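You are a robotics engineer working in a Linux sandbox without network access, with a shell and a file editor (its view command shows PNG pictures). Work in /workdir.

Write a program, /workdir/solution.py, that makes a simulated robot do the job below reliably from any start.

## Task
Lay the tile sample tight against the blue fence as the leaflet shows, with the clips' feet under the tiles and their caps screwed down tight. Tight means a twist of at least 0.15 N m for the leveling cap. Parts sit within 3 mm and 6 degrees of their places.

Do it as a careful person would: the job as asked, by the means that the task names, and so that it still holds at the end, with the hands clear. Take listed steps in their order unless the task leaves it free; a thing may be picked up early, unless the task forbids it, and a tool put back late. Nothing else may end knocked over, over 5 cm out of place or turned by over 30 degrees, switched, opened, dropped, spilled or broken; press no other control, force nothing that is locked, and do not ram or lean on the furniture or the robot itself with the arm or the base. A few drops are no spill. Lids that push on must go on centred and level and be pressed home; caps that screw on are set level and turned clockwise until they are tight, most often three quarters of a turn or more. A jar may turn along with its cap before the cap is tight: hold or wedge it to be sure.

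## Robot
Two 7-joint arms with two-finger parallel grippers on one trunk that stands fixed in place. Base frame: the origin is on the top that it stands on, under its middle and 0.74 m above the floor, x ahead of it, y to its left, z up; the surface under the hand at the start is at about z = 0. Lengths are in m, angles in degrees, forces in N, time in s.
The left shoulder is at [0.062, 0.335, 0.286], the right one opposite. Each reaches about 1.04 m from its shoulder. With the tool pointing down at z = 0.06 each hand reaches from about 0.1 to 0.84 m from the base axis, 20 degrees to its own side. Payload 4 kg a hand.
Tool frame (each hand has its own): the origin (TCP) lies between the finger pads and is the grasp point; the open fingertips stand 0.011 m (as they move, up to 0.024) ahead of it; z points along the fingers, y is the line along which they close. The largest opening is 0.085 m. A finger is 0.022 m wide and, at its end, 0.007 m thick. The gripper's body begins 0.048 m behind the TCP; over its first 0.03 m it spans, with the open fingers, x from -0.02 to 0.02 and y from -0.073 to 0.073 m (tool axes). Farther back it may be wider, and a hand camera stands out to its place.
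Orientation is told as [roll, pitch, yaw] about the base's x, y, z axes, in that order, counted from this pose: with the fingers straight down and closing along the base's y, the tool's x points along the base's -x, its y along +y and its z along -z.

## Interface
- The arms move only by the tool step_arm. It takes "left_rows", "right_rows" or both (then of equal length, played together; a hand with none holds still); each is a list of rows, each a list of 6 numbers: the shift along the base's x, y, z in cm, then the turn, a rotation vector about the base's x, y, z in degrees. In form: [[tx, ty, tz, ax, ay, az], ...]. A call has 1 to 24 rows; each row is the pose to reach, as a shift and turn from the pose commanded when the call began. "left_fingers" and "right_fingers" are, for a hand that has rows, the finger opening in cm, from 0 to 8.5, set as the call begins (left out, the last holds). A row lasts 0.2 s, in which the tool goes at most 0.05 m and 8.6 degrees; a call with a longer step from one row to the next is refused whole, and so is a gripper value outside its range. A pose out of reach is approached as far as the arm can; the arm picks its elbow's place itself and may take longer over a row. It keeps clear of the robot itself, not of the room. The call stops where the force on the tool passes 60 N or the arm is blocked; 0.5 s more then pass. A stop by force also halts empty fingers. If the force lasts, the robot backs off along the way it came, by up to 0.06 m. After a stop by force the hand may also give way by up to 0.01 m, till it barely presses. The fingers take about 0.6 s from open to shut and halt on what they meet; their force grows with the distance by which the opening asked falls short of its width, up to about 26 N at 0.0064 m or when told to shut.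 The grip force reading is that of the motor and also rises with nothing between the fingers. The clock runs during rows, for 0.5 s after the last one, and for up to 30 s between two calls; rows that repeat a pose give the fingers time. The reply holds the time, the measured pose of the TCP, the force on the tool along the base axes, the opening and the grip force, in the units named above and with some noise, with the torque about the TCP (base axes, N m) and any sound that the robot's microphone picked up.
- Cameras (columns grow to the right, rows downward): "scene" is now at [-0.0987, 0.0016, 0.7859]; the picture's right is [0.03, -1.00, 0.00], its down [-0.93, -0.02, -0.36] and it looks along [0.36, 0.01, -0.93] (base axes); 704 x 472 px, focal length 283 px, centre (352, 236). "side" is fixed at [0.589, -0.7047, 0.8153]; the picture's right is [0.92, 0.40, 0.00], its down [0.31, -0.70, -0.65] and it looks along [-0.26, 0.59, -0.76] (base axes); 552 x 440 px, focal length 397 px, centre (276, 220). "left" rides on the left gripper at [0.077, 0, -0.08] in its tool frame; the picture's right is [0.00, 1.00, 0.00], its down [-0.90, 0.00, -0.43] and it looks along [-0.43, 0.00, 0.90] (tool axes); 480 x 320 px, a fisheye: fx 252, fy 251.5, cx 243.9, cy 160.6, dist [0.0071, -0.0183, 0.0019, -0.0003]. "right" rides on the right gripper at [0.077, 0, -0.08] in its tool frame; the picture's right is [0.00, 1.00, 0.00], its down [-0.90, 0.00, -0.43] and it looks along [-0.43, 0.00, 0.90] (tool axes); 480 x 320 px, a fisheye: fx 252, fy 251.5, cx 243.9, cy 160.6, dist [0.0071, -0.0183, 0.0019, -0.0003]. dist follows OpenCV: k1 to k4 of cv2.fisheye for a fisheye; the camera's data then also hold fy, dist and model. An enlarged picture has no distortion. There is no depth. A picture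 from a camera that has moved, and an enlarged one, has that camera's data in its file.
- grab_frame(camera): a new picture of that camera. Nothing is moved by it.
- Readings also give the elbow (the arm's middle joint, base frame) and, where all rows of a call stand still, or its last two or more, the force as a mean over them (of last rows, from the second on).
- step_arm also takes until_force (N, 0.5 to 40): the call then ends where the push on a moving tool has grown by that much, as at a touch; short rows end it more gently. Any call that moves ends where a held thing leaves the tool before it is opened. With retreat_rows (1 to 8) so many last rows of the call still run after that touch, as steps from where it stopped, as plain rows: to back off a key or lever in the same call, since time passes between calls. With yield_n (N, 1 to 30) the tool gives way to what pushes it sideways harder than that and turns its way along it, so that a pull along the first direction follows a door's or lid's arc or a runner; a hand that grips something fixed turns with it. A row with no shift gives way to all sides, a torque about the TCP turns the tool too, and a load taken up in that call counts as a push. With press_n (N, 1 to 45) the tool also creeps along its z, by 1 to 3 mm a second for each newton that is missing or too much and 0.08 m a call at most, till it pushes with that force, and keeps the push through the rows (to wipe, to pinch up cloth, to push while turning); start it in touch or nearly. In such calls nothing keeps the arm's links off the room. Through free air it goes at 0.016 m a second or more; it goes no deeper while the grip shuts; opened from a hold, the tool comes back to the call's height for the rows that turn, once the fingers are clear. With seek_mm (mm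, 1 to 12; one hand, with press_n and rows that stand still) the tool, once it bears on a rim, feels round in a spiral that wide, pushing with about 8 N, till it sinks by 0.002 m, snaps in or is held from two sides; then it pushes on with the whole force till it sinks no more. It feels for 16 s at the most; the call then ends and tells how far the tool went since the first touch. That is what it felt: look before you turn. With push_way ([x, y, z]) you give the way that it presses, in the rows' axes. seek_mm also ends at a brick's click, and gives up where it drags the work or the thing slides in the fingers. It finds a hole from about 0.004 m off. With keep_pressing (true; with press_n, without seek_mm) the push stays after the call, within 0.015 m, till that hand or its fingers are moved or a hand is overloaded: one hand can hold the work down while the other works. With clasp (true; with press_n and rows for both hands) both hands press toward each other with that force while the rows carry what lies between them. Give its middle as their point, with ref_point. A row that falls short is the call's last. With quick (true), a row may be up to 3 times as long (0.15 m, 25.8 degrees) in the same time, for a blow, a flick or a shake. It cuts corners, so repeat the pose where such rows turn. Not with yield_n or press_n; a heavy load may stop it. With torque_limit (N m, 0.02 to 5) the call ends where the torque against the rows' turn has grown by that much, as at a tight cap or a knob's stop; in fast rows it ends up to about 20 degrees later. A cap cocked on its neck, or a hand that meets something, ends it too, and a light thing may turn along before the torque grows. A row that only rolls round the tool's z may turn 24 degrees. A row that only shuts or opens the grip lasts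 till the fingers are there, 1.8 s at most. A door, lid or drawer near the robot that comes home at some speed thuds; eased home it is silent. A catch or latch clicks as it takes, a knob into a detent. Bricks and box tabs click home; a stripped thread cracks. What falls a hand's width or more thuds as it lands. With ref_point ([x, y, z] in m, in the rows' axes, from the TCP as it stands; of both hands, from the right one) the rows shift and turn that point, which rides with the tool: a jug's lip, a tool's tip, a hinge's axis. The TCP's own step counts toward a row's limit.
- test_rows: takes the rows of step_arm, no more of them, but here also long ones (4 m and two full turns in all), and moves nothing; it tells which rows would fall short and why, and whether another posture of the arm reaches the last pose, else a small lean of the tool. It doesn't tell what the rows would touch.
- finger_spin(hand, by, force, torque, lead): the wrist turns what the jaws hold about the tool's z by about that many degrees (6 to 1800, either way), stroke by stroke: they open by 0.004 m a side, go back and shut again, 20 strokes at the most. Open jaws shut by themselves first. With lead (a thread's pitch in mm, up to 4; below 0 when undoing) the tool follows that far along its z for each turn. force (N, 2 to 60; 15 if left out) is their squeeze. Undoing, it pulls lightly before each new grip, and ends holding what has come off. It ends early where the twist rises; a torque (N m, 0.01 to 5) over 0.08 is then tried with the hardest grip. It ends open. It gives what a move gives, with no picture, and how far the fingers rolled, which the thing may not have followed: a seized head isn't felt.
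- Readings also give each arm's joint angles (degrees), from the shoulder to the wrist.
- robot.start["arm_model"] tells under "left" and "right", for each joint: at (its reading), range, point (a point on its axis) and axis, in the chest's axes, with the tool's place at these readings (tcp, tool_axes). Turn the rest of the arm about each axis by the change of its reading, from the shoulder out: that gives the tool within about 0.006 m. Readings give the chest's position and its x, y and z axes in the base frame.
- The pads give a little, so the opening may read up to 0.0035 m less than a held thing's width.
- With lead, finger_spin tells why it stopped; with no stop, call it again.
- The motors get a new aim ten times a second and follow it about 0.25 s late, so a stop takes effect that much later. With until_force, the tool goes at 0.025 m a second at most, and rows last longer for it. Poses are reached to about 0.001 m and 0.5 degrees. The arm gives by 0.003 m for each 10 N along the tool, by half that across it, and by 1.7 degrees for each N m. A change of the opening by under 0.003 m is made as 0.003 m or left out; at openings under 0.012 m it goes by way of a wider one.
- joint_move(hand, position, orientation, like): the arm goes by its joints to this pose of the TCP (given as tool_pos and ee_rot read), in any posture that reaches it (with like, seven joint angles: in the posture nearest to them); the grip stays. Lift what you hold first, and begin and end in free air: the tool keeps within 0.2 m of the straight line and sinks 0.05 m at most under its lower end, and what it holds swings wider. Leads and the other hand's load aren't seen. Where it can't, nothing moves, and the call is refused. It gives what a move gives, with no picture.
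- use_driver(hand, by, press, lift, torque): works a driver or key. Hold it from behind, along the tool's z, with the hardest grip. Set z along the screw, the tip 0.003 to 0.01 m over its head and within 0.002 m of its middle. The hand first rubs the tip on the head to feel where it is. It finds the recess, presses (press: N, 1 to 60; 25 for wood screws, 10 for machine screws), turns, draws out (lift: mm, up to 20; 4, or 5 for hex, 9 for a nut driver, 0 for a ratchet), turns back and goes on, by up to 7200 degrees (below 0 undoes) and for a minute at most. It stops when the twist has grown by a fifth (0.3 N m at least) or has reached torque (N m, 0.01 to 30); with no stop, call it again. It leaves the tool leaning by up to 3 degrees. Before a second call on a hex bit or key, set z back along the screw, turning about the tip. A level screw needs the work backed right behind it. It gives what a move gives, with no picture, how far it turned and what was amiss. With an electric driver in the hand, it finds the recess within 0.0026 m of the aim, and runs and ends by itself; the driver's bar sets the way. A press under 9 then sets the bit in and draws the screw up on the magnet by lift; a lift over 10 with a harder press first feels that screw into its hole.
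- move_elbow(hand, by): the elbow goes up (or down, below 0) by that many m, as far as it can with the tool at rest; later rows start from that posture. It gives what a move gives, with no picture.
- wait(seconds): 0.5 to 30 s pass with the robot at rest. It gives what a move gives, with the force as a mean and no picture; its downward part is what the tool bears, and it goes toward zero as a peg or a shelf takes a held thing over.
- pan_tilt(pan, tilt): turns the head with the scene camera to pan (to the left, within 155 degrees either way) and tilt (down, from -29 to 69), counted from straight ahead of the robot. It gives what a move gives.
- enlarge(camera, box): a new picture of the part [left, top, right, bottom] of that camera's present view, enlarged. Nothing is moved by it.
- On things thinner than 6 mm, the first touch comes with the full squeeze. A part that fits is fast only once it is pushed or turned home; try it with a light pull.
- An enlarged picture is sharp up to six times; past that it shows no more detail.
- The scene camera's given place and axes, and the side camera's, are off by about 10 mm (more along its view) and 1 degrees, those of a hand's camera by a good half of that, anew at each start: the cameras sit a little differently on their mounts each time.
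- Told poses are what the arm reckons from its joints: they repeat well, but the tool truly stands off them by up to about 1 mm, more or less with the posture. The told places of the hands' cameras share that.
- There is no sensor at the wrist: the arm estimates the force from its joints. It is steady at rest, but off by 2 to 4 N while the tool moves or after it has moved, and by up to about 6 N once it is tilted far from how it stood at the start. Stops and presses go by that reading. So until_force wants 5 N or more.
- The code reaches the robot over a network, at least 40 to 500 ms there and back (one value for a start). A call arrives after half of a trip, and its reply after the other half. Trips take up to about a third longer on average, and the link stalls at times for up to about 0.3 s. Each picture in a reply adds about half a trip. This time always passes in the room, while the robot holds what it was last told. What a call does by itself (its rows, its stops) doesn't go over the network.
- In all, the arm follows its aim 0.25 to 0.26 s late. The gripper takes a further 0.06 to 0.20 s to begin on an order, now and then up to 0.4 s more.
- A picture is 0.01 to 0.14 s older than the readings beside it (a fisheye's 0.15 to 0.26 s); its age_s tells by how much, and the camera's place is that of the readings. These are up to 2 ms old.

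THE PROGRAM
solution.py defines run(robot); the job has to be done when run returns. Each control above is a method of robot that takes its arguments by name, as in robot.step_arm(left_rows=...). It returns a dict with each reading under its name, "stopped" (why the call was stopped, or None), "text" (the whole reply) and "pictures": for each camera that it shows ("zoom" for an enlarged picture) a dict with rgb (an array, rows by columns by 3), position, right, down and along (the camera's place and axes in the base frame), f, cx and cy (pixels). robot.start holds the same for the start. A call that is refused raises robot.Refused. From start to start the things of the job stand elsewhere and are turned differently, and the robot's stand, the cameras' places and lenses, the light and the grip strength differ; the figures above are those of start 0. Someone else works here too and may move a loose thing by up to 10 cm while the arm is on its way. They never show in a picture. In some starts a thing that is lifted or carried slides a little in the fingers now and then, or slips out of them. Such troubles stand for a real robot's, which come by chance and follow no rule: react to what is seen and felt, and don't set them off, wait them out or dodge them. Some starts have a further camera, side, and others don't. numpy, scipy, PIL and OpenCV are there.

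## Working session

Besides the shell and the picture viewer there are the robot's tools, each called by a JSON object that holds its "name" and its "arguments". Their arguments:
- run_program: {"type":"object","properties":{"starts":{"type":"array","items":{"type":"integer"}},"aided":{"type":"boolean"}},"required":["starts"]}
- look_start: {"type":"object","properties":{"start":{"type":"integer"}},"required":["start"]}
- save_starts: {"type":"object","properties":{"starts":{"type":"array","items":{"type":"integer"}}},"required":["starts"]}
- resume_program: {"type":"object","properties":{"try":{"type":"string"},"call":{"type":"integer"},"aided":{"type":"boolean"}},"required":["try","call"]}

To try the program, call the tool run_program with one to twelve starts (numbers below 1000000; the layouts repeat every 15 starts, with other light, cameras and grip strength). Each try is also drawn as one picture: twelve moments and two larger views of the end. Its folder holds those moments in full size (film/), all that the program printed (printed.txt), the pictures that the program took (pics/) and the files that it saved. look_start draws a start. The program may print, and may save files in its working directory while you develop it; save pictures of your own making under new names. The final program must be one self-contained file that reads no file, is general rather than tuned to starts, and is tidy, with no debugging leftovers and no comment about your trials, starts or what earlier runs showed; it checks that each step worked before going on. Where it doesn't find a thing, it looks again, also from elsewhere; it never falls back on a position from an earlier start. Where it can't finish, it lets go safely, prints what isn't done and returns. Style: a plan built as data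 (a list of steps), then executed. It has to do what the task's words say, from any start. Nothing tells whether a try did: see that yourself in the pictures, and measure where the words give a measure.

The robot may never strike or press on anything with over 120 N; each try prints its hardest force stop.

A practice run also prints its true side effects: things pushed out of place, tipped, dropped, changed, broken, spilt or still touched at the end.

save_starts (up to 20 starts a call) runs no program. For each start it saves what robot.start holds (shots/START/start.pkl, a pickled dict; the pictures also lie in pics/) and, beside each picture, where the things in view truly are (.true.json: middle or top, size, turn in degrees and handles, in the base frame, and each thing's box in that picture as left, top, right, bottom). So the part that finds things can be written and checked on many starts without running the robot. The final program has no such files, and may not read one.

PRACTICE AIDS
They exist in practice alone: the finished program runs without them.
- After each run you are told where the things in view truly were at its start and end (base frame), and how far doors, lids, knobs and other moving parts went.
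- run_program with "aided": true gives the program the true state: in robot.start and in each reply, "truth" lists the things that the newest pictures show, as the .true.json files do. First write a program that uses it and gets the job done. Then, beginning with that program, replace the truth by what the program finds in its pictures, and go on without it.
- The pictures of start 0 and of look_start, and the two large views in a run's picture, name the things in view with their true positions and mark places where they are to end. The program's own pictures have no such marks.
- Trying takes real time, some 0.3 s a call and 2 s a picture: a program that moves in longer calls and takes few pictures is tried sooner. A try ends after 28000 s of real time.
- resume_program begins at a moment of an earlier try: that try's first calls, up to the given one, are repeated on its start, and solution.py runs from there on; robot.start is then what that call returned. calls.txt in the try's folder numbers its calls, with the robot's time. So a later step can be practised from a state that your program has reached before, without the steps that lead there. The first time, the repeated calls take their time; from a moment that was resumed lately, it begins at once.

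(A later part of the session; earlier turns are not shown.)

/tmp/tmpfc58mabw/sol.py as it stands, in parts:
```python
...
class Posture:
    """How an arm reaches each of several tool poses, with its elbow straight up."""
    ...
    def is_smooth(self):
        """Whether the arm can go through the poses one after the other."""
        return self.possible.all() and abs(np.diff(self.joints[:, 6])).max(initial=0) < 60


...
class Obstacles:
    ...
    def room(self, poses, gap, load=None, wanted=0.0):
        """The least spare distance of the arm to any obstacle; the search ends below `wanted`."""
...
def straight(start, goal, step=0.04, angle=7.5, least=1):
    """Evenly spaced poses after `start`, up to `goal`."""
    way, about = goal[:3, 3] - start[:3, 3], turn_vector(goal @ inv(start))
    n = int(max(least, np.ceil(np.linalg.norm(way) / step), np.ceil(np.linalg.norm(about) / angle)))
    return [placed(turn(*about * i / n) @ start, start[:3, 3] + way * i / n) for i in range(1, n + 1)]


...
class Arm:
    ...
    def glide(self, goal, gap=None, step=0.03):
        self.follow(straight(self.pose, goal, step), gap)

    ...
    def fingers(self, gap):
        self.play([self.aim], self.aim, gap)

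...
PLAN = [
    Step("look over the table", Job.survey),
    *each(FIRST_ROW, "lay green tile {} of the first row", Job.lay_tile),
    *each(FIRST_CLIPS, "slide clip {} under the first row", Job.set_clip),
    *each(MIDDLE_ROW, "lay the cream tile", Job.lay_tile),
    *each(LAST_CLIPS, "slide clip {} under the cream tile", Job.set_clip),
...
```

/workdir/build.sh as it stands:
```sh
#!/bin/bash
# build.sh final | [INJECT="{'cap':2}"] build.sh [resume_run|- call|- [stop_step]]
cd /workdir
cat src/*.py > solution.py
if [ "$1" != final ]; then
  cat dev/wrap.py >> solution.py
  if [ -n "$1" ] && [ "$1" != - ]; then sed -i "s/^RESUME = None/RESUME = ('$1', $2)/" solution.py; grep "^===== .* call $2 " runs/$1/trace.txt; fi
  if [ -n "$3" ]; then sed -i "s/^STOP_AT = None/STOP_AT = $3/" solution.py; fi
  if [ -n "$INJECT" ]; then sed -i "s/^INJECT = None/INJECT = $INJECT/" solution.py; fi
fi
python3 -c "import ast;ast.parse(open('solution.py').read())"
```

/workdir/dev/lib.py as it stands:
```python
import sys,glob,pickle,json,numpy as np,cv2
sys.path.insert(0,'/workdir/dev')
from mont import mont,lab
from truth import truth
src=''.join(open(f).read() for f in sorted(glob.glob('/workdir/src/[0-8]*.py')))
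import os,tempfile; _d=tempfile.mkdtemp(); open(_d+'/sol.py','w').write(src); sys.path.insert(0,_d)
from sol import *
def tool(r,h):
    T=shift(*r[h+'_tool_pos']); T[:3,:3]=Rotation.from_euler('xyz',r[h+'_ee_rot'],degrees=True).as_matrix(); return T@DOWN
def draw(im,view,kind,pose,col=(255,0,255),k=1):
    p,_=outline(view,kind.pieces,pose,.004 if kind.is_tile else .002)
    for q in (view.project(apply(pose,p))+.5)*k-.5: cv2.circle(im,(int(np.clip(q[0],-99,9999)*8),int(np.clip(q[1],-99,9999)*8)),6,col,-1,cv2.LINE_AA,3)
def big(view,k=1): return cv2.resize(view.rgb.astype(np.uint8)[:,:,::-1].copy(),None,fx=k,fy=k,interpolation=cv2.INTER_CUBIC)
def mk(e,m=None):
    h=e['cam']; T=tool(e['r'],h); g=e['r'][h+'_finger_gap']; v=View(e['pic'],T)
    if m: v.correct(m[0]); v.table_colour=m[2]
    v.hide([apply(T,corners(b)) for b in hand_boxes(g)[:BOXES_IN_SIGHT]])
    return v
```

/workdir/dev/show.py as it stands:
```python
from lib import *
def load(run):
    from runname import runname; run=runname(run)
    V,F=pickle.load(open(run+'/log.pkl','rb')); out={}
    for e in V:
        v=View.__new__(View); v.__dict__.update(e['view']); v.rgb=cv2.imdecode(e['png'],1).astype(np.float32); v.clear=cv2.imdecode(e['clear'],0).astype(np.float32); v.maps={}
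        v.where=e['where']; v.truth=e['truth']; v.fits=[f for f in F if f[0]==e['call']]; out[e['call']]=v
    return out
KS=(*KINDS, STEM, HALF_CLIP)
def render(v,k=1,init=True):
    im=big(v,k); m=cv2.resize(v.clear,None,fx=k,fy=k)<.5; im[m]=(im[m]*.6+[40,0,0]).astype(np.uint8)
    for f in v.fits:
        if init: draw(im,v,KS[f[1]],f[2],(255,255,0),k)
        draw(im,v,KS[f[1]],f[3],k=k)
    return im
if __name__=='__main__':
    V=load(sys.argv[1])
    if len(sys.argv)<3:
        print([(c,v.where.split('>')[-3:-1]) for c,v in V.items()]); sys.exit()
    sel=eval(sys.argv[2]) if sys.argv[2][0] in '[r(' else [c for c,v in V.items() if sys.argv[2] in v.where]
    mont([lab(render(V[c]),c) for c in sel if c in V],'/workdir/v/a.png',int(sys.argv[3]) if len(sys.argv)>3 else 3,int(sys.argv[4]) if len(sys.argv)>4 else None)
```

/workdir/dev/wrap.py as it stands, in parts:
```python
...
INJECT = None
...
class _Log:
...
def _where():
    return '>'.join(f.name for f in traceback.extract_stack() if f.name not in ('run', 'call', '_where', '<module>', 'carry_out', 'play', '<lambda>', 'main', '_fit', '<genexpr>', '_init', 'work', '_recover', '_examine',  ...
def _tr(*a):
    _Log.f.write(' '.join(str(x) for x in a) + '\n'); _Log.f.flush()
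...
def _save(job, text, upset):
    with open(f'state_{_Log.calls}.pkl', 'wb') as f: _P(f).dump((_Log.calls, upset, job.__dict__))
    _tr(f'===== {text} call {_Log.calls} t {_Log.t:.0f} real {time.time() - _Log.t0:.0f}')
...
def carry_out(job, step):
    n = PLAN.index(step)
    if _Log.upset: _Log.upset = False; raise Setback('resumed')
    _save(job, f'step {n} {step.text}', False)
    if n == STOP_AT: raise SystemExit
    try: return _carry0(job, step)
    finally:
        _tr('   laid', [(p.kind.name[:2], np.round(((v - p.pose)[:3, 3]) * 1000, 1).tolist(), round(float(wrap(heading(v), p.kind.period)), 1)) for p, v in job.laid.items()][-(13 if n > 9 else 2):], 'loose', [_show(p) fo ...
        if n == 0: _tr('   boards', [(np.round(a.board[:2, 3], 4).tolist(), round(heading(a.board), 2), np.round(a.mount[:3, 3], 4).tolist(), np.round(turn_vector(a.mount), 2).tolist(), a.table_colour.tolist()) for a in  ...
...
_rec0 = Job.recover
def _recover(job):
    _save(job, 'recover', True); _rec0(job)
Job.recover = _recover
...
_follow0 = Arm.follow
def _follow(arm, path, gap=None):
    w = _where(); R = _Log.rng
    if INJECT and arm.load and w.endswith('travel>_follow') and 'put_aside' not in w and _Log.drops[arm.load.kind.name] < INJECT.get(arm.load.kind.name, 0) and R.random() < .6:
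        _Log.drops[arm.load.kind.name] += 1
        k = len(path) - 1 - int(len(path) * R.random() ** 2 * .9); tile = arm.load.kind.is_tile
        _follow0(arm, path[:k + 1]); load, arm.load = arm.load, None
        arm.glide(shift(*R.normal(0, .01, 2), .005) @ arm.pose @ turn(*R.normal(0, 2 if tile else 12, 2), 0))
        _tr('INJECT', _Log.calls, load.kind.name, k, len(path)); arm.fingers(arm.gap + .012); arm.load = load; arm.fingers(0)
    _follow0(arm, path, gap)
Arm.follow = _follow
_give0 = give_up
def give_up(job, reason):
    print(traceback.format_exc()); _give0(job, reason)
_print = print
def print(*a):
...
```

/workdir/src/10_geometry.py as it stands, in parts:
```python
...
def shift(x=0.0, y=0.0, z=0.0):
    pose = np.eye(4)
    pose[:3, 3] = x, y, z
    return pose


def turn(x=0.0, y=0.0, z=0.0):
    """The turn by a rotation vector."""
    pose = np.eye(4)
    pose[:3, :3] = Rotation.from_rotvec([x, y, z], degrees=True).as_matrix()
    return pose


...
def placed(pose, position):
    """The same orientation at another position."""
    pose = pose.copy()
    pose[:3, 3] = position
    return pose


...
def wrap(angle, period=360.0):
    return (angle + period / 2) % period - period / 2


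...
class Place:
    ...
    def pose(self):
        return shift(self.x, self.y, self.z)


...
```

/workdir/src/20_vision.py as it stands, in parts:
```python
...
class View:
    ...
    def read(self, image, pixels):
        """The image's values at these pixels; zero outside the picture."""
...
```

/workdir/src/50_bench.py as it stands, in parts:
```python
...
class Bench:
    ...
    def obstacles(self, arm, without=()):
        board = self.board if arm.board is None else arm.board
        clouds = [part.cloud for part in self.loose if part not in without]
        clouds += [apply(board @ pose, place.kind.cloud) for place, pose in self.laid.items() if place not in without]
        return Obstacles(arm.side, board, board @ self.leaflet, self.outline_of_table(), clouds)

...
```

```bash
cd /workdir && cat src/30_room.py | sed -n 95,260p
```

```text
@dataclass
class Load:
    """A part in a hand."""
    kind: Kind
    grip: np.ndarray        # the tool's pose in the part's frame
    width: float


def extremes(gap, load=None):
    """The corners of the hand and of what it holds, in the tool frame."""
    points = [corners(b) for b in hand_boxes(gap)]
    if load:
        points.append(apply(inv(load.grip), corners(load.kind.bounds)))
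    return np.vstack(points)


def raised(pose, height, gap, load=None, way=UP):
    """The pose, shifted along `way` till the hand's lowest point is at this height."""
    return shift(*way / way[2] * (height - apply(pose, extremes(gap, load))[:, 2].min())) @ pose


class Obstacles:
    """All that one arm has to keep clear of."""

    def __init__(self, side, board, leaflet, table, clouds):
        self.side, self.board, self.table = side, board, table
        tall = robot_bodies(side) + [(apply(leaflet, leaflet_cloud()), 0.018)]
        fences = np.vstack([filled(*f, (FENCE_TOP, FENCE_TOP), 0.007) for f in FENCES])
        clouds = [apply(board, fences), *clouds]
        groups = tall + [(cloud, 0.0025) for cloud in clouds]
        self.from_above = cKDTree(np.vstack(clouds)[:, :2])
        self.points = np.vstack([points for points, _ in groups])
        self.margins = np.concatenate([np.full(len(points), margin) for points, margin in groups])
        self.tree = cKDTree(self.points)
        self.tall = np.arange(len(self.points)) < sum(len(points) for points, _ in tall)
        own_column = np.linalg.norm(self.points[:, :2] - shoulder(side)[:2], axis=1) < 0.001
        self.tall &= ~own_column

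    def over_ground(self, points):
        """Whether the points are above the bed and the table, and high up where the table ends."""
        x, y, _ = apply(inv(self.board), points).T
        over_bed = (abs(x - np.mean(BED[0])) < np.ptp(BED[0]) / 2 + 0.005) \
            & (abs(y - np.mean(BED[1])) < np.ptp(BED[1]) / 2 + 0.005)
        ground = np.where(within(self.table, points) < -0.09, 0.28, RIB_TOP * over_bed)
        return (points[:, 2] > ground + 0.0005).all()

    def room(self, poses, gap, load=None, wanted=0.0):
        """The least spare distance of the arm to any obstacle; the search ends below `wanted`."""
        boxes, outermost = hand_boxes(gap), extremes(gap)
        posture = Posture(self.side, poses)
        least = 0.05
        for pose, wrist, elbow in zip(np.reshape(poses, (-1, 4, 4)), posture.wrists, posture.elbows):
            if not self.over_ground(np.vstack([apply(pose, outermost), wrist - [0, 0, ARM_RADIUS]])):
                return -1.0
            near = self.tree.query_ball_point(apply(pose, [0, 0, -0.06]), 0.24)
            local = apply(inv(pose), self.points[near])
            spare = [box_distance(local, boxes) - self.margins[near]]
            if load:
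                spare.append(box_distance(apply(load.grip, local), load.kind.bounds[None]) - self.margins[near])
            for a, b in ((apply(pose, [0, 0, -0.19]), wrist), (wrist, elbow)):
                offsets = self.points[self.tall] - a
                along = np.clip(offsets @ (b - a) / ((b - a) @ (b - a)), 0, 1)
                distance = np.linalg.norm(offsets - along[:, None] * (b - a), axis=1)
                spare.append(distance - self.margins[self.tall] - ARM_RADIUS)
            least = min(least, np.concatenate(spare).min())
            if least < wanted:
                break
        return least

    def hazard(self, path, load):
        """A measure of the harm that the load could do or take if it fell on this path."""
        clouds = np.array([apply(pose @ inv(load.grip), load.kind.cloud) for pose in path])
        over_things = self.from_above.query(clouds[..., :2])[0].min(1) < 0.02
        to_edge = within(self.table, clouds.mean(1))
        return (1 + 3 * over_things + 10 * ramp(-to_edge, -0.12, -0.04) + 60 * (clouds[..., 2].min(1) - CRUISE)).sum()

    def can_descend(self, pose, gap, way=UP, spare=0.0):
        """Whether the hand can come down to this pose, and leave it, along `way`."""
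        path = [pose] + straight(pose, raised(pose, HOVER, gap, way=way), 0.012)
        return Posture(self.side, path).possible.all() and self.room(path, gap, wanted=spare) >= spare


# ---------------------------------------------------------------------------------------- paths

def straight(start, goal, step=0.04, angle=7.5, least=1):
    """Evenly spaced poses after `start`, up to `goal`."""
    way, about = goal[:3, 3] - start[:3, 3], turn_vector(goal @ inv(start))
    n = int(max(least, np.ceil(np.linalg.norm(way) / step), np.ceil(np.linalg.norm(about) / angle)))
    return [placed(turn(*about * i / n) @ start, start[:3, 3] + way * i / n) for i in range(1, n + 1)]


def polar(side, pose):
    """A tool pose as seen from the shoulder: the wrist's bearing and distance, the tool's height,
    its lean (two numbers) and its roll."""
    x, y, _ = apply(pose, [0, 0, -HAND]) - shoulder(side)
    bearing = np.degrees(np.arctan2(y, x))
    local = turn(z=-bearing) @ pose @ DOWN
    tip = tipping(local)
    return np.array([bearing, np.hypot(x, y), pose[2, 3], tip[0], tip[1], heading(turn(*-tip) @ local)])


def sweep(side, start, goal, turns, bulge, height, outermost):
    """A path round the shoulder that keeps the hand's outermost points above `height`."""
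    a, b = polar(side, start), polar(side, goal)
    b[5] = a[5] + wrap(b[5] - a[5]) + 360 * turns
    share = np.linspace(0, 1, 240)
    bearing, radius, z, tip_x, tip_y, roll = (a + share[:, None] * (b - a)).T
    radius = np.maximum(radius + bulge * np.sin(np.pi * share), min(a[1], b[1], 0.255))
    swing = Rotation.from_rotvec(np.outer(bearing, [0, 0, 1]), degrees=True)
    rotations = (swing * Rotation.from_rotvec(np.c_[tip_x, tip_y, 0 * z], degrees=True)
                 * Rotation.from_rotvec(np.outer(roll, [0, 0, 1]), degrees=True))
    poses = np.tile(np.eye(4), (len(z), 1, 1))
    poses[:, :3, :3] = rotations.as_matrix() @ DOWN[:3, :3]
    z = np.maximum(z, height - (poses[:, 2, :3] @ outermost.T).min(1))
    stretch = max(0.70, *(np.linalg.norm(apply(pose, [0, 0, -HAND]) - shoulder(side)) for pose in (start, goal)))
    radius = np.minimum(radius, np.sqrt(stretch ** 2 - (z - HAND * poses[:, 2, 2] - shoulder(side)[2]) ** 2))
    poses[:, :3, 3] = shoulder(side) + swing.apply(np.outer(radius, [1, 0, 0])) + HAND * poses[:, :3, 2]
    poses[:, 2, 3] = z
    effort = np.maximum(np.linalg.norm(np.diff(poses[:, :3, 3], axis=0), axis=1) / 0.04,
                        np.degrees((rotations[1:] * rotations[:-1].inv()).magnitude()) / 7.0)
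    done = np.r_[0, np.cumsum(effort + 1e-9)]
    rows = np.searchsorted(done, np.linspace(0, done[-1], int(done[-1]) + 2)[1:-1])
    return [poses[0], *poses[rows], poses[-1]]


def legs(start, goal):
    """A straight stretch of a path with a pause at either end, so that no corner is cut."""
    return [start, *straight(start, goal), goal] if np.linalg.norm((goal - start)[:3, 3]) > 0.002 else []


def routes(obstacles, start, goal, gap, load):
    """Yields free paths from one pose to another, the plainest first: up, across and down."""
    side, outermost = obstacles.side, extremes(gap, load)

    def aloft(pose):
        return max(pose, raised(pose, CRUISE, gap, load), key=lambda p: p[2, 3])

    def is_safe(path):
        """A load is carried low and over the table."""
        points = np.array(path)[:, :3, 3]
        return not load or (within(obstacles.table, points).min() > inset and points[:, 2].max() < 0.21)

    def link(a, b, turns, bulge=0.0, height=CRUISE):
        across = sweep(side, a, b, turns, bulge, height, outermost)
        path = legs(a, across[0]) + across[1:] + legs(across[-1], b)
        free = (Posture(side, path[min(2, len(path) - 1):]).is_smooth() and is_safe(path)
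                and obstacles.room(path, gap, load, wanted) >= wanted)
        return path if free else None

    def any_link(a, b):
        return link(a, b, 0) or link(a, b, 1) or link(a, b, -1)

    first, last = aloft(start), aloft(goal)
    up, down = legs(start, first), legs(last, goal)
    wanted = min(0.010, obstacles.room([first, last], gap, load, -1.0) - 0.002)
    inset = min(0.07, *within(obstacles.table, [first[:3, 3], last[:3, 3]])) - 0.015
    detours = sorted(itertools.product((0, 1, -1), (0, -0.07, 0.07, -0.15, 0.15), (CRUISE, 0.14, 0.21)),
                     key=lambda d: 0.02 * abs(d[0]) + 0.6 * abs(d[1]) + d[2])
    paths = filter(None, (link(first, last, *detour) for detour in detours))
    for path in sorted(paths, key=lambda p: obstacles.hazard(p, load)) if load else paths:
        yield up + path + down

    # In a tight spot, grow trees of free paths out from both ends till they meet.
    random = np.random.default_rng(0)
    heads, tails = [(first, up)], [(last, down)]
```

```bash
cd /workdir && python3 - <<'E'
s=open('dev/wrap.py').read()
a=s.index("def _follow(arm, path, gap=None):"); b=s.index("Arm.follow = _follow")
s=s[:a]+'''def _follow(arm, path, gap=None):
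    w = _where(); R = _Log.rng; key = arm.load and (arm.load.kind.name, len(_Log.job.laid))
    if INJECT and arm.load and w.endswith('travel>_follow') and 'put_aside' not in w and _Log.drops[key] < INJECT.get(arm.load.kind.name, 0) and R.random() < .75:
        _Log.drops[key] += 1
        k = len(path) - 1 - int(len(path) * R.random() ** 2 * .7); tile = arm.load.kind.is_tile
        _follow0(arm, path[:k + 1]); ob = _Log.job.obstacles(arm)
        for _ in range(30):
            goal = shift(*R.normal(0, .025, 2), .008) @ placed(turn(z=R.normal(0, 20)) @ arm.pose, arm.pose[:3, 3]) @ turn(*R.normal(0, 2.5 if tile else 12, 2), 0)
            p = straight(arm.pose, goal, .02)
            if Posture(arm.side, p).is_smooth() and ob.room(p, arm.gap + .012, arm.load, -1) > .004: arm.glide(goal); break
        load, arm.load = arm.load, None
        _tr('INJECT', _Log.calls, load.kind.name, k, len(path)); arm.fingers(arm.gap + .012); arm.load = load; arm.fingers(0)
    _follow0(arm, path, gap)
'''+s[b:]
s=s.replace("    n = PLAN.index(step)\n","    n = PLAN.index(step); _Log.job = job\n").replace("    _save(job, 'recover', True); _rec0(job)","    _Log.job = job; _save(job, 'recover', True); _rec0(job)")
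open('dev/wrap.py','w').write(s)
E
INJECT="{'green tile':1,'cream tile':1}" ./build.sh - - 10; python3 /tmp/lint.py
```

```text
unused ['_', 'io', 'persistent_id', 'persistent_load']
local unused persistent_id {'s'}
local unused persistent_load {'s'}
long [2452, 2458, 2475, 2483, 2489, 2494, 2495, 2500, 2510, 2514, 2523, 2524, 2532, 2548, 2552, 2557, 2562, 2564, 2566, 2577, 2578, 2583, 2591] 2592
```

{"name": "run_program", "arguments": {"starts": [60,61,62,63,64,65], "aided": true}}

```text
start 60: the program ran to its end; ended at 748 s after 490 calls; force stops 0; side effects: none; picture: runs/051_start60/film.png
truly, at the start (base frame, m): short green floor tile middle [0.076, 0.124, 0.005], turned -130.0 degrees; short green floor tile middle [0.235, 0.364, 0.005], turned -106.0 degrees; short green floor tile middle [0.362, 0.198, 0.005], turned -61.0 degrees; short green floor tile middle [0.378, 0.374, 0.005], turned -70.0 degrees; long cream floor tile middle [0.493, 0.304, 0.005], turned -97.0 degrees; leveling clip middle [0.07, -0.129, 0.023], turned 156.0 degrees; leveling clip middle [0.216, -0.241, 0.023], turned -148.0 degrees; leveling clip middle [0.333, -0.413, 0.023], turned -95.0 degrees; leveling clip middle [0.337, -0.501, 0.023], turned -113.0 degrees; leveling cap middle [0.331, -0.273, 0.014], turned -64.0 degrees; leveling cap middle [0.25, -0.322, 0.014], turned 96.0 degrees; leveling cap middle [0.358, -0.362, 0.014], turned -165.0 degrees; leveling cap middle [0.433, -0.493, 0.014], turned 101.0 degrees; tile leaflet middle [0.561, -0.084, 0.133], turned -86.0 degrees
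truly, at the end (base frame, m): short green floor tile middle [0.258, 0.013, 0.02], turned -90.0 degrees; short green floor tile middle [0.258, -0.112, 0.02], turned -90.0 degrees; short green floor tile middle [0.363, -0.112, 0.02], turned -90.0 degrees; short green floor tile middle [0.363, 0.013, 0.02], turned -90.0 degrees; long cream floor tile middle [0.311, -0.05, 0.02], turned 90.0 degrees; leveling clip middle [0.337, 0.013, 0.035], turned -90.0 degrees; leveling clip middle [0.284, 0.013, 0.035], turned -90.0 degrees; leveling clip middle [0.284, -0.112, 0.035], turned -90.0 degrees; leveling clip middle [0.337, -0.113, 0.035], turned -90.0 degrees; leveling cap middle [0.331, -0.273, 0.014], turned -64.0 degrees; leveling cap middle [0.25, -0.322, 0.014], turned 96.0 degrees; leveling cap middle [0.358, -0.362, 0.014], turned -165.0 degrees; leveling cap middle [0.433, -0.493, 0.014], turned 101.0 degrees; tile leaflet middle [0.561, -0.084, 0.133], turned -86.0 degrees
[74] Setback in "lay green tile 1 of the first row": the green tile slipped out of the fingers.
[146] Setback in "lay green tile 2 of the first row": the green tile slipped out of the fingers.
[250] Setback in "lay the cream tile": the cream tile is no longer where it was.
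[292] Setback in "lay the cream tile": the cream tile slipped out of the fingers.
[429] Setback in "lay green tile 2 of the last row": the green tile slipped out of the fingers.
calls 490 sim 747.3 real 624 MB 222

start 61: the program ran to its end; ended at 966 s after 709 calls; force stops 0; side effects: none; picture: runs/051_start61/film.png
truly, at the start (base frame, m): short green floor tile middle [0.161, 0.368, 0.005], turned -107.0 degrees; short green floor tile middle [0.168, 0.567, 0.005], turned -8.0 degrees; short green floor tile middle [0.287, 0.42, 0.005], turned -143.0 degrees; short green floor tile middle [0.332, 0.593, 0.005], turned -83.0 degrees; long cream floor tile middle [0.417, 0.481, 0.005], turned -94.0 degrees; leveling clip middle [0.179, -0.042, 0.023], turned 144.0 degrees; leveling clip middle [0.079, -0.011, 0.023], turned -159.0 degrees; leveling clip middle [0.269, -0.192, 0.023], turned 0.0 degrees; leveling clip middle [0.151, -0.266, 0.023], turned -96.0 degrees; leveling cap middle [0.325, -0.054, 0.014], turned 151.0 degrees; leveling cap middle [0.256, -0.139, 0.014], turned 88.0 degrees; leveling cap middle [0.359, -0.209, 0.014], turned 51.0 degrees; leveling cap middle [0.433, -0.138, 0.014], turned 73.0 degrees; tile leaflet middle [0.588, 0.123, 0.133], turned -84.0 degrees
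truly, at the end (base frame, m): short green floor tile middle [0.258, 0.088, 0.02], turned 90.0 degrees; short green floor tile middle [0.258, 0.213, 0.02], turned -90.0 degrees; short green floor tile middle [0.363, 0.088, 0.02], turned 90.0 degrees; short green floor tile middle [0.363, 0.213, 0.02], turned -90.0 degrees; long cream floor tile middle [0.311, 0.15, 0.02], turned -90.0 degrees; leveling clip middle [0.337, 0.213, 0.035], turned -90.0 degrees; leveling clip middle [0.284, 0.088, 0.035], turned -90.0 degrees; leveling clip middle [0.337, 0.088, 0.035], turned 90.0 degrees; leveling clip middle [0.284, 0.212, 0.035], turned -90.0 degrees; leveling cap middle [0.325, -0.054, 0.014], turned 151.0 degrees; leveling cap middle [0.256, -0.139, 0.014], turned 88.0 degrees; leveling cap middle [0.359, -0.209, 0.014], turned 51.0 degrees; leveling cap middle [0.433, -0.138, 0.014], turned 73.0 degrees; tile leaflet middle [0.588, 0.123, 0.133], turned -84.0 degrees
[76] Setback in "lay green tile 1 of the first row": the green tile slipped out of the fingers.
[151] Setback in "lay green tile 2 of the first row": the green tile slipped out of the fingers.
[275] Setback in "lay the cream tile": the cream tile slipped out of the fingers.
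[327] Setback in "lay the cream tile": the cream tile slipped out of the fingers.
[477] Setback in "lay green tile 1 of the last row": the green tile slipped out of the fingers.
[529] Setback in "lay green tile 1 of the last row": the green tile is no longer where it was.
[631] Setback in "lay green tile 2 of the last row": the green tile slipped out of the fingers.
calls 709 sim 966.3 real 858 MB 222

start 62: the program ran to its end; ended at 888 s after 599 calls; force stops 0; side effects: none; picture: runs/051_start62/film.png
truly, at the start (base frame, m): short green floor tile middle [0.457, 0.493, 0.005], turned 106.0 degrees; short green floor tile middle [0.612, 0.577, 0.005], turned -66.0 degrees; short green floor tile middle [0.577, 0.4, 0.005], turned -144.0 degrees; short green floor tile middle [0.825, 0.489, 0.005], turned 122.0 degrees; long cream floor tile middle [0.764, 0.276, 0.005], turned 95.0 degrees; leveling clip middle [0.14, 0.218, 0.023], turned -94.0 degrees; leveling clip middle [0.169, 0.012, 0.023], turned -14.0 degrees; leveling clip middle [0.103, -0.029, 0.023], turned 123.0 degrees; leveling clip middle [0.053, -0.131, 0.023], turned -76.0 degrees; leveling cap middle [0.251, -0.051, 0.014], turned -11.0 degrees; leveling cap middle [0.291, -0.19, 0.014], turned 159.0 degrees; leveling cap middle [0.189, -0.124, 0.014], turned 115.0 degrees; leveling cap middle [0.166, -0.272, 0.014], turned -32.0 degrees; tile leaflet middle [0.568, -0.004, 0.133], turned -140.0 degrees
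truly, at the end (base frame, m): short green floor tile middle [0.478, 0.176, 0.02], turned -135.0 degrees; short green floor tile middle [0.404, 0.251, 0.02], turned 45.0 degrees; short green floor tile middle [0.39, 0.088, 0.02], turned -135.0 degrees; short green floor tile middle [0.316, 0.163, 0.02], turned -135.0 degrees; long cream floor tile middle [0.397, 0.169, 0.02], turned -135.0 degrees; leveling clip middle [0.333, 0.143, 0.035], turned 45.0 degrees; leveling clip middle [0.459, 0.195, 0.035], turned 45.0 degrees; leveling clip middle [0.422, 0.232, 0.035], turned -135.0 degrees; leveling clip middle [0.371, 0.106, 0.035], turned 45.0 degrees; leveling cap middle [0.251, -0.051, 0.014], turned -11.0 degrees; leveling cap middle [0.291, -0.19, 0.014], turned 159.0 degrees; leveling cap middle [0.189, -0.124, 0.014], turned 115.0 degrees; leveling cap middle [0.166, -0.272, 0.014], turned -32.0 degrees; tile leaflet middle [0.568, -0.004, 0.133], turned -140.0 degrees; shirt leaflet middle [0.609, -0.819, 0.133], turned 135.0 degrees
[80] Setback in "lay green tile 1 of the first row": the green tile slipped out of the fingers.
[125] Setback in "lay green tile 1 of the first row": the green tile came to rest on something.
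[181] Setback in "lay green tile 2 of the first row": the green tile slipped out of the fingers.
[301] Setback in "lay the cream tile": the cream tile slipped out of the fingers.
[485] Setback in "lay green tile 2 of the last row": the green tile slipped out of the fingers.
[539] Setback in "lay green tile 2 of the last row": the green tile slipped out of the fingers.
calls 599 sim 887.7 real 774 MB 218

start 63: the program ran to its end; ended at 855 s after 515 calls; force stops 0; side effects: none; picture: runs/051_start63/film.png
truly, at the start (base frame, m): short green floor tile middle [0.13, -0.006, 0.005], turned 152.0 degrees; short green floor tile middle [0.049, 0.174, 0.005], turned -135.0 degrees; short green floor tile middle [0.305, -0.021, 0.005], turned -86.0 degrees; short green floor tile middle [0.198, 0.134, 0.005], turned -84.0 degrees; long cream floor tile middle [0.42, 0.069, 0.005], turned -92.0 degrees; leveling clip middle [0.173, -0.45, 0.023], turned -94.0 degrees; leveling clip middle [0.191, -0.545, 0.023], turned -35.0 degrees; leveling clip middle [0.111, -0.615, 0.023], turned -162.0 degrees; leveling clip middle [0.342, -0.75, 0.023], turned 63.0 degrees; leveling cap middle [0.338, -0.471, 0.014], turned -35.0 degrees; leveling cap middle [0.276, -0.492, 0.014], turned -104.0 degrees; leveling cap middle [0.383, -0.566, 0.014], turned 149.0 degrees; leveling cap middle [0.406, -0.709, 0.014], turned 36.0 degrees; tile leaflet middle [0.59, -0.281, 0.133], turned -96.0 degrees
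truly, at the end (base frame, m): short green floor tile middle [0.13, -0.006, 0.005], turned 152.0 degrees; short green floor tile middle [0.049, 0.174, 0.005], turned -135.0 degrees; short green floor tile middle [0.363, -0.187, 0.02], turned 90.0 degrees; short green floor tile middle [0.363, -0.312, 0.02], turned -90.0 degrees; long cream floor tile middle [0.363, -0.064, 0.005], turned -174.0 degrees; leveling clip middle [0.173, -0.45, 0.023], turned -94.0 degrees; leveling clip middle [0.337, -0.312, 0.035], turned 90.0 degrees; leveling clip middle [0.337, -0.188, 0.035], turned -90.0 degrees; leveling clip middle [0.342, -0.75, 0.023], turned 63.0 degrees; leveling cap middle [0.338, -0.471, 0.014], turned -35.0 degrees; leveling cap middle [0.276, -0.492, 0.014], turned -104.0 degrees; leveling cap middle [0.383, -0.566, 0.014], turned 149.0 degrees; leveling cap middle [0.406, -0.709, 0.014], turned 36.0 degrees
[76] Setback in "lay green tile 1 of the first row": the green tile slipped out of the fingers.
[289] Setback in "lay the cream tile": the cream tile slipped out of the fingers.
[511] Traceback (most recent call last):
  File "solution.py", line 2440, in run
    work(job)
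    ~~~~^^^^^
  File "solution.py", line 2414, in work
    carry_out(job, step)
    ~~~~~~~~~^^^^^^^^^^^
  File "solution.py", line 2521, in carry_out
    try: return _carry0(job, step)
                ~~~~~~~^^^^^^^^^^^
  File "solution.py", line 2400, in carry_out
    step.action(job, *[step.place] * (step.place is not None))
    ~~~~~~~~~~~^^^^^^^^^^^^^^^^^^^^^^^^^^^^^^^^^^^^^^^^^^^^^^^
  File "solution.py", line 2108, in lay_tile
    arm, landing = self.fetch(place)
                   ~~~~~~~~~~^^^^^^^
  File "solution.py", line 1946, in fetch
    grasp = self.approach(place)
  File "solution.py", line 1899, in approach
    self.search(kind, self.count(kind) + 1)
    ~~~~~~~~~~~^^^^^^^^^^^^^^^^^^^^^^^^^^^^
  File "solution.py", line 1603, in search
    raise Trouble(f"no {kind.name} is to be found where a hand can take it")
<run_path>.Trouble: no cream tile is to be found where a hand can take it

[511] Giving up: no cream tile is to be found where a hand can take it.
[511] Not done: lay the cream tile; slide clip 1 under the cream tile; slide clip 2 under the cream tile; lay green tile 1 of the last row; lay green tile 2 of the last row; put on cap 1 and run it down; put on cap 2 and run it down; put on cap 3 and run it down; put on cap 4 and run it down; screw cap 1 tight; screw cap 2 tight; screw cap 3 tight; screw cap 4 tight; check the sample and clear the hands.
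calls 515 sim 855.1 real 721 MB 242

start 64: the program ran to its end; ended at 916 s after 602 calls; force stops 0; side effects: none; picture: runs/051_start64/film.png
truly, at the start (base frame, m): short green floor tile middle [0.184, 0.232, 0.005], turned 62.0 degrees; short green floor tile middle [0.205, 0.374, 0.005], turned 9.0 degrees; short green floor tile middle [0.346, 0.187, 0.005], turned -116.0 degrees; short green floor tile middle [0.349, 0.38, 0.005], turned -83.0 degrees; long cream floor tile middle [0.493, 0.334, 0.005], turned 78.0 degrees; leveling clip middle [0.275, -0.267, 0.023], turned 59.0 degrees; leveling clip middle [0.273, -0.364, 0.023], turned -101.0 degrees; leveling clip middle [0.172, -0.409, 0.023], turned -115.0 degrees; leveling clip middle [0.303, -0.487, 0.023], turned 123.0 degrees; leveling cap middle [0.361, -0.277, 0.014], turned -35.0 degrees; leveling cap middle [0.162, -0.276, 0.014], turned 1.0 degrees; leveling cap middle [0.477, -0.39, 0.014], turned -144.0 degrees; leveling cap middle [0.358, -0.388, 0.014], turned 29.0 degrees; tile leaflet middle [0.557, -0.097, 0.133], turned -102.0 degrees
truly, at the end (base frame, m): short green floor tile middle [0.258, 0.013, 0.02], turned 90.0 degrees; short green floor tile middle [0.258, -0.112, 0.02], turned -90.0 degrees; short green floor tile middle [0.363, 0.013, 0.02], turned 90.0 degrees; short green floor tile middle [0.363, -0.112, 0.02], turned 90.0 degrees; long cream floor tile middle [0.311, -0.05, 0.02], turned -90.0 degrees; leveling clip middle [0.284, 0.013, 0.035], turned 90.0 degrees; leveling clip middle [0.337, -0.113, 0.035], turned -90.0 degrees; leveling clip middle [0.284, -0.112, 0.035], turned -90.0 degrees; leveling clip middle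 [0.337, 0.013, 0.035], turned -90.0 degrees; leveling cap middle [0.361, -0.277, 0.014], turned -35.0 degrees; leveling cap middle [0.162, -0.276, 0.014], turned 1.0 degrees; leveling cap middle [0.477, -0.39, 0.014], turned -144.0 degrees; leveling cap middle [0.358, -0.388, 0.014], turned 29.0 degrees; tile leaflet middle [0.557, -0.097, 0.133], turned -102.0 degrees
[77] Setback in "lay green tile 1 of the first row": the green tile slipped out of the fingers.
[152] Setback in "lay green tile 2 of the first row": the green tile slipped out of the fingers.
[170] Setback in "lay green tile 2 of the first row": the green tile is no longer where it was.
[298] Setback in "lay the cream tile": the cream tile slipped out of the fingers.
[432] Setback in "lay green tile 1 of the last row": the green tile slipped out of the fingers.
[522] Setback in "lay green tile 2 of the last row": the green tile slipped out of the fingers.
calls 602 sim 915.8 real 762 MB 222

start 65: the program ran to its end; ended at 751 s after 508 calls; force stops 0; side effects: none; picture: runs/051_start65/film.png
truly, at the start (base frame, m): short green floor tile middle [0.205, 0.286, 0.005], turned -173.0 degrees; short green floor tile middle [0.126, 0.446, 0.005], turned 4.0 degrees; short green floor tile middle [0.326, 0.28, 0.005], turned -98.0 degrees; short green floor tile middle [0.274, 0.465, 0.005], turned -104.0 degrees; long cream floor tile middle [0.482, 0.452, 0.005], turned 124.0 degrees; leveling clip middle [0.122, -0.045, 0.023], turned 91.0 degrees; leveling clip middle [0.191, -0.203, 0.023], turned 94.0 degrees; leveling clip middle [0.162, -0.325, 0.023], turned -128.0 degrees; leveling clip middle [0.327, -0.315, 0.023], turned 177.0 degrees; leveling cap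 middle [0.271, -0.182, 0.014], turned 66.0 degrees; leveling cap middle [0.347, -0.175, 0.014], turned -32.0 degrees; leveling cap middle [0.465, -0.246, 0.014], turned -63.0 degrees; leveling cap middle [0.397, -0.381, 0.014], turned 18.0 degrees; tile leaflet middle [0.572, 0.092, 0.133], turned -77.0 degrees
truly, at the end (base frame, m): short green floor tile middle [0.258, 0.113, 0.02], turned 90.0 degrees; short green floor tile middle [0.258, -0.012, 0.02], turned -90.0 degrees; short green floor tile middle [0.363, -0.012, 0.02], turned -90.0 degrees; short green floor tile middle [0.363, 0.113, 0.02], turned 90.0 degrees; long cream floor tile middle [0.311, 0.05, 0.02], turned 90.0 degrees; leveling clip middle [0.337, 0.113, 0.035], turned 90.0 degrees; leveling clip middle [0.337, -0.013, 0.035], turned -90.0 degrees; leveling clip middle [0.284, -0.013, 0.035], turned -90.0 degrees; leveling clip middle [0.284, 0.113, 0.035], turned -90.0 degrees; leveling cap middle [0.271, -0.182, 0.014], turned 66.0 degrees; leveling cap middle [0.347, -0.175, 0.014], turned -32.0 degrees; leveling cap middle [0.465, -0.246, 0.014], turned -63.0 degrees; leveling cap middle [0.397, -0.381, 0.014], turned 18.0 degrees; tile leaflet middle [0.572, 0.092, 0.133], turned -77.0 degrees
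[78] Setback in "lay green tile 1 of the first row": the green tile slipped out of the fingers.
[153] Setback in "lay green tile 2 of the first row": the green tile slipped out of the fingers.
[188] Setback in "lay green tile 2 of the first row": the green tile is no longer where it was.
[295] Setback in "lay the cream tile": the cream tile slipped out of the fingers.
[426] Setback in "lay green tile 2 of the last row": the green tile lies askew in the hand.
[448] Setback in "lay green tile 2 of the last row": the green tile slipped out of the fingers.
calls 508 sim 750.2 real 645 MB 221
```

```bash
cd /workdir; grep -h "EXAMINED" runs/051_start*/trace.txt | cut -c1-200; grep -n "TAKE\|=====\|INJECT\|PRINT\|EXAMINED" runs/051_start63/trace.txt | cut -c1-200| tail -22; python3 dev/show.py 51.63 | tail -c 1500
```

```text
EXAMINED 89 green tile [0.363, 0.311, 0.02] [('gr', [0.361, 0.303, 0.011], 6)] [] truth ([0.361, 0.303, 0.011], 6)
EXAMINED 161 green tile [0.364, 0.194, 0.02] [('gr', [0.362, 0.198, 0.005])] [] truth ([0.362, 0.198, 0.005], 0)
EXAMINED 266 cream tile [0.549, 0.276, 0.02] [('cr', [0.557, 0.289, 0.005])] [] truth ([0.557, 0.289, 0.005], 0)
EXAMINED 305 cream tile [0.456, 0.286, 0.02] [('cr', [0.45, 0.283, 0.005])] [] truth ([0.45, 0.283, 0.005], 0)
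EXAMINED 443 green tile [0.339, 0.174, 0.02] [('gr', [0.335, 0.173, 0.005])] [] truth ([0.335, 0.173, 0.005], 0)
EXAMINED 89 green tile [0.302, 0.263, 0.02] [('gr', [0.302, 0.261, 0.025], 5)] [] truth ([0.302, 0.262, 0.026], 5)
EXAMINED 164 green tile [0.303, 0.265, 0.02] [('gr', [0.328, 0.251, 0.03], 3)] [] truth ([0.328, 0.251, 0.03], 2)
EXAMINED 288 cream tile [0.273, 0.208, 0.02] [('cr', [0.273, 0.203, 0.026], 2)] [] truth ([0.273, 0.203, 0.025], 2)
EXAMINED 341 cream tile [0.168, -0.02, 0.02] [('cr', [0.167, -0.034, 0.012], 11)] [] truth ([0.167, -0.034, 0.013], 12)
EXAMINED 491 green tile [0.228, 0.259, 0.02] [('gr', [0.227, 0.259, 0.026], 5)] [] truth ([0.227, 0.258, 0.026], 5)
EXAMINED 543 green tile [0.111, 0.178, 0.02] [('gr', [0.108, 0.183, 0.005])] [] truth ([0.108, 0.184, 0.005], 0)
EXAMINED 645 green tile [0.2, 0.028, 0.02] [('gr', [0.195, 0.03, 0.018], 10)] [] truth ([0.195, 0.03, 0.019], 10)
EXAMINED 94 green tile [0.335, 0.31, 0.02] [('gr', [0.335, 0.314, 0.012], 11)] [] truth ([0.335, 0.314, 0.013], 10)
EXAMINED 195 green tile [0.352, 0.129, 0.02] [('gr', [0.35, 0.127, 0.02], 0)] [] truth ([0.35, 0.127, 0.02], 0)
EXAMINED 314 cream tile [0.329, 0.25, 0.02] [('cr', [0.338, 0.254, 0.023], 2)] [] truth ([0.338, 0.254, 0.024], 2)
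EXAMINED 498 green tile [0.281, 0.223, 0.02] [('gr', [0.278, 0.221, 0.018], 11)] [] truth ([0.278, 0.221, 0.018], 10)
EXAMINED 552 green tile [0.318, 0.37, 0.02] [('gr', [0.314, 0.374, 0.005])] [] truth ([0.314, 0.374, 0.005], 0)
EXAMINED 89 green tile [0.335, -0.182, 0.02] [('gr', [0.336, -0.181, 0.024], 4)] [] truth ([0.336, -0.181, 0.024], 3)
EXAMINED 209 clip [0.169, -0.455, 0.02] [('cl', [0.173, -0.449, 0.023])] [] truth ([0.173, -0.45, 0.023], 0)
EXAMINED 219 clip [0.11, -0.611, 0.02] [('cl', [0.111, -0.614, 0.023])] [] truth ([0.111, -0.615, 0.023], 0)
EXAMINED 229 clip [0.185, -0.547, 0.02] [('cl', [0.191, -0.544, 0.023])] [] truth ([0.191, -0.545, 0.023], 0)
EXAMINED 304 cream tile [0.355, -0.065, 0.02] [('cr', [0.363, -0.064, 0.005])] [] truth ([0.363, -0.064, 0.005], 0)
EXAMINED 345 clip [0.342, -0.755, 0.02] [('cl', [0.342, -0.749, 0.023])] [] truth ([0.342, -0.75, 0.023], 0)
EXAMINED 434 clip [0.038, 0.202, 0.02] [] [] truth ([0.337, -0.188, 0.035], 0)
EXAMINED 92 green tile [0.388, 0.19, 0.02] [('gr', [0.385, 0.19, 0.009], 12)] [] truth ([0.385, 0.19, 0.01], 12)
EXAMINED 166 green tile [0.334, -0.108, 0.02] [('gr', [0.335, -0.104, 0.025], 5)] [] truth ([0.335, -0.105, 0.026], 5)
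EXAMINED 185 green tile [0.264, -0.116, 0.02] [('gr', [0.264, -0.113, 0.02], 0)] [] truth ([0.264, -0.113, 0.02], 0)
EXAMINED 312 cream tile [0.342, 0.125, 0.02] [('cr', [0.348, 0.119, 0.022], 11)] [] truth ([0.348, 0.119, 0.023], 11)
EXAMINED 446 green tile [0.227, 0.008, 0.02] [('gr', [0.226, 0.005, 0.021], 0)] [] truth ([0.226, 0.005, 0.02], 0)
EXAMINED 537 green tile [0.27, -0.081, 0.02] [('gr', [0.264, -0.046, 0.03], 1)] [] truth ([0.264, -0.046, 0.03], 0)
EXAMINED 92 green tile [0.376, 0.217, 0.02] [('gr', [0.373, 0.227, 0.023], 8)] [] truth ([0.372, 0.227, 0.023], 8)
EXAMINED 166 green tile [0.286, 0.006, 0.02] [('gr', [0.288, 0.005, 0.019], 0)] [] truth ([0.287, 0.005, 0.02], 0)
EXAMINED 203 green tile [0.373, 0.438, 0.02] [('gr', [0.366, 0.443, 0.005])] [] truth ([0.364, 0.443, 0.005], 0)
EXAMINED 309 cream tile [0.252, 0.024, 0.02] [] [('laid', 4)] truth ([0.253, 0.022, 0.02], 0)
EXAMINED 463 green tile [0.158, -0.115, 0.02] [('gr', [0.156, -0.112, 0.005])] [] truth ([0.155, -0.111, 0.005], 0)
202:EXAMINED 209 clip [0.169, -0.455, 0.02] [('cl', [0.173, -0.449, 0.023])] [] truth ([0.173, -0.45, 0.023], 0)
211:EXAMINED 219 clip [0.11, -0.611, 0.02] [('cl', [0.111, -0.614, 0.023])] [] truth ([0.111, -0.615, 0.023], 0)
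220:EXAMINED 229 clip [0.185, -0.547, 0.02] [('cl', [0.191, -0.544, 0.023])] [] truth ([0.191, -0.545, 0.023], 0)
223:TAKE 232 right ('cl', [0.111, -0.614, 0.023]) lean 0 slant 0 width 0.0097 opening 0.034 direct True
247:===== step 4 slide clip 2 under the first row call 252 t 394 real 351
250:TAKE 255 right ('cl', [0.192, -0.544, 0.023]) lean 12 slant 12 width 0.0097 opening 0.034 direct True
273:===== step 5 lay the cream tile call 274 t 424 real 373
277:TAKE 279 left ('cr', [0.421, 0.069, 0.005]) lean 0 slant 0 width 0.0496 opening 0.068 direct True
286:INJECT 287 cream tile 13 26
290:PRINT 289 Setback in "lay the cream tile": the cream tile slipped out of the fingers.
291:===== recover call 289 t 451 real 394
304:EXAMINED 304 cream tile [0.355, -0.065, 0.02] [('cr', [0.363, -0.064, 0.005])] [] truth ([0.363, -0.064, 0.005], 0)
305:===== step 1 lay green tile 1 of the first row call 304 t 472 real 415
310:===== step 2 lay green tile 2 of the first row call 307 t 478 real 419
316:===== step 3 slide clip 1 under the first row call 312 t 488 real 425
321:===== step 4 slide clip 2 under the first row call 315 t 490 real 427
326:===== step 5 lay the cream tile call 318 t 492 real 429
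348:EXAMINED 345 clip [0.342, -0.755, 0.02] [('cl', [0.342, -0.749, 0.023])] [] truth ([0.342, -0.75, 0.023], 0)
411:EXAMINED 434 clip [0.038, 0.202, 0.02] [] [] truth ([0.337, -0.188, 0.035], 0)
470:PRINT 511 Traceback (most recent call last):
495:PRINT 511 Giving up: no cream tile is to be found where a hand can take it.
496:PRINT 511 Not done: lay the cream tile; slide clip 1 under the cream tile; slide clip 2 under the cream tile; lay green tile 1 of the last row; lay green tile 2 of the last row; put on cap 1 and r
, (345, ['study', 'picture']), (348, ['take_stock', 'picture']), (351, ['take_stock', 'picture']), (355, ['approach', 'search']), (356, ['approach', 'search']), (359, ['take_stock', 'picture']), (362, ['take_stock', 'picture']), (365, ['take_stock', 'picture']), (368, ['take_stock', 'picture']), (371, ['take_stock', 'picture']), (374, ['take_stock', 'picture']), (377, ['take_stock', 'picture']), (380, ['take_stock', 'picture']), (383, ['take_stock', 'picture']), (386, ['take_stock', 'picture']), (389, ['take_stock', 'picture']), (392, ['take_stock', 'picture']), (399, ['take_stock', 'picture']), (402, ['take_stock', 'picture']), (407, ['take_stock', 'picture']), (410, ['take_stock', 'picture']), (414, ['take_stock', 'picture']), (418, ['take_stock', 'picture']), (422, ['take_stock', 'picture']), (426, ['study', 'picture']), (430, ['study', 'picture']), (434, ['study', 'picture']), (437, ['take_stock', 'picture']), (440, ['take_stock', 'picture']), (447, ['take_stock', 'picture']), (450, ['take_stock', 'picture']), (455, ['take_stock', 'picture']), (458, ['take_stock', 'picture']), (461, ['take_stock', 'picture']), (466, ['take_stock', 'picture']), (470, ['take_stock', 'picture']), (473, ['take_stock', 'picture']), (488, ['take_stock', 'picture']), (492, ['take_stock',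 'picture']), (495, ['take_stock', 'picture']), (498, ['take_stock', 'picture']), (503, ['approach', 'search']), (504, ['approach', 'search']), (507, ['take_stock', 'picture']), (511, ['take_stock', 'picture'])]
```

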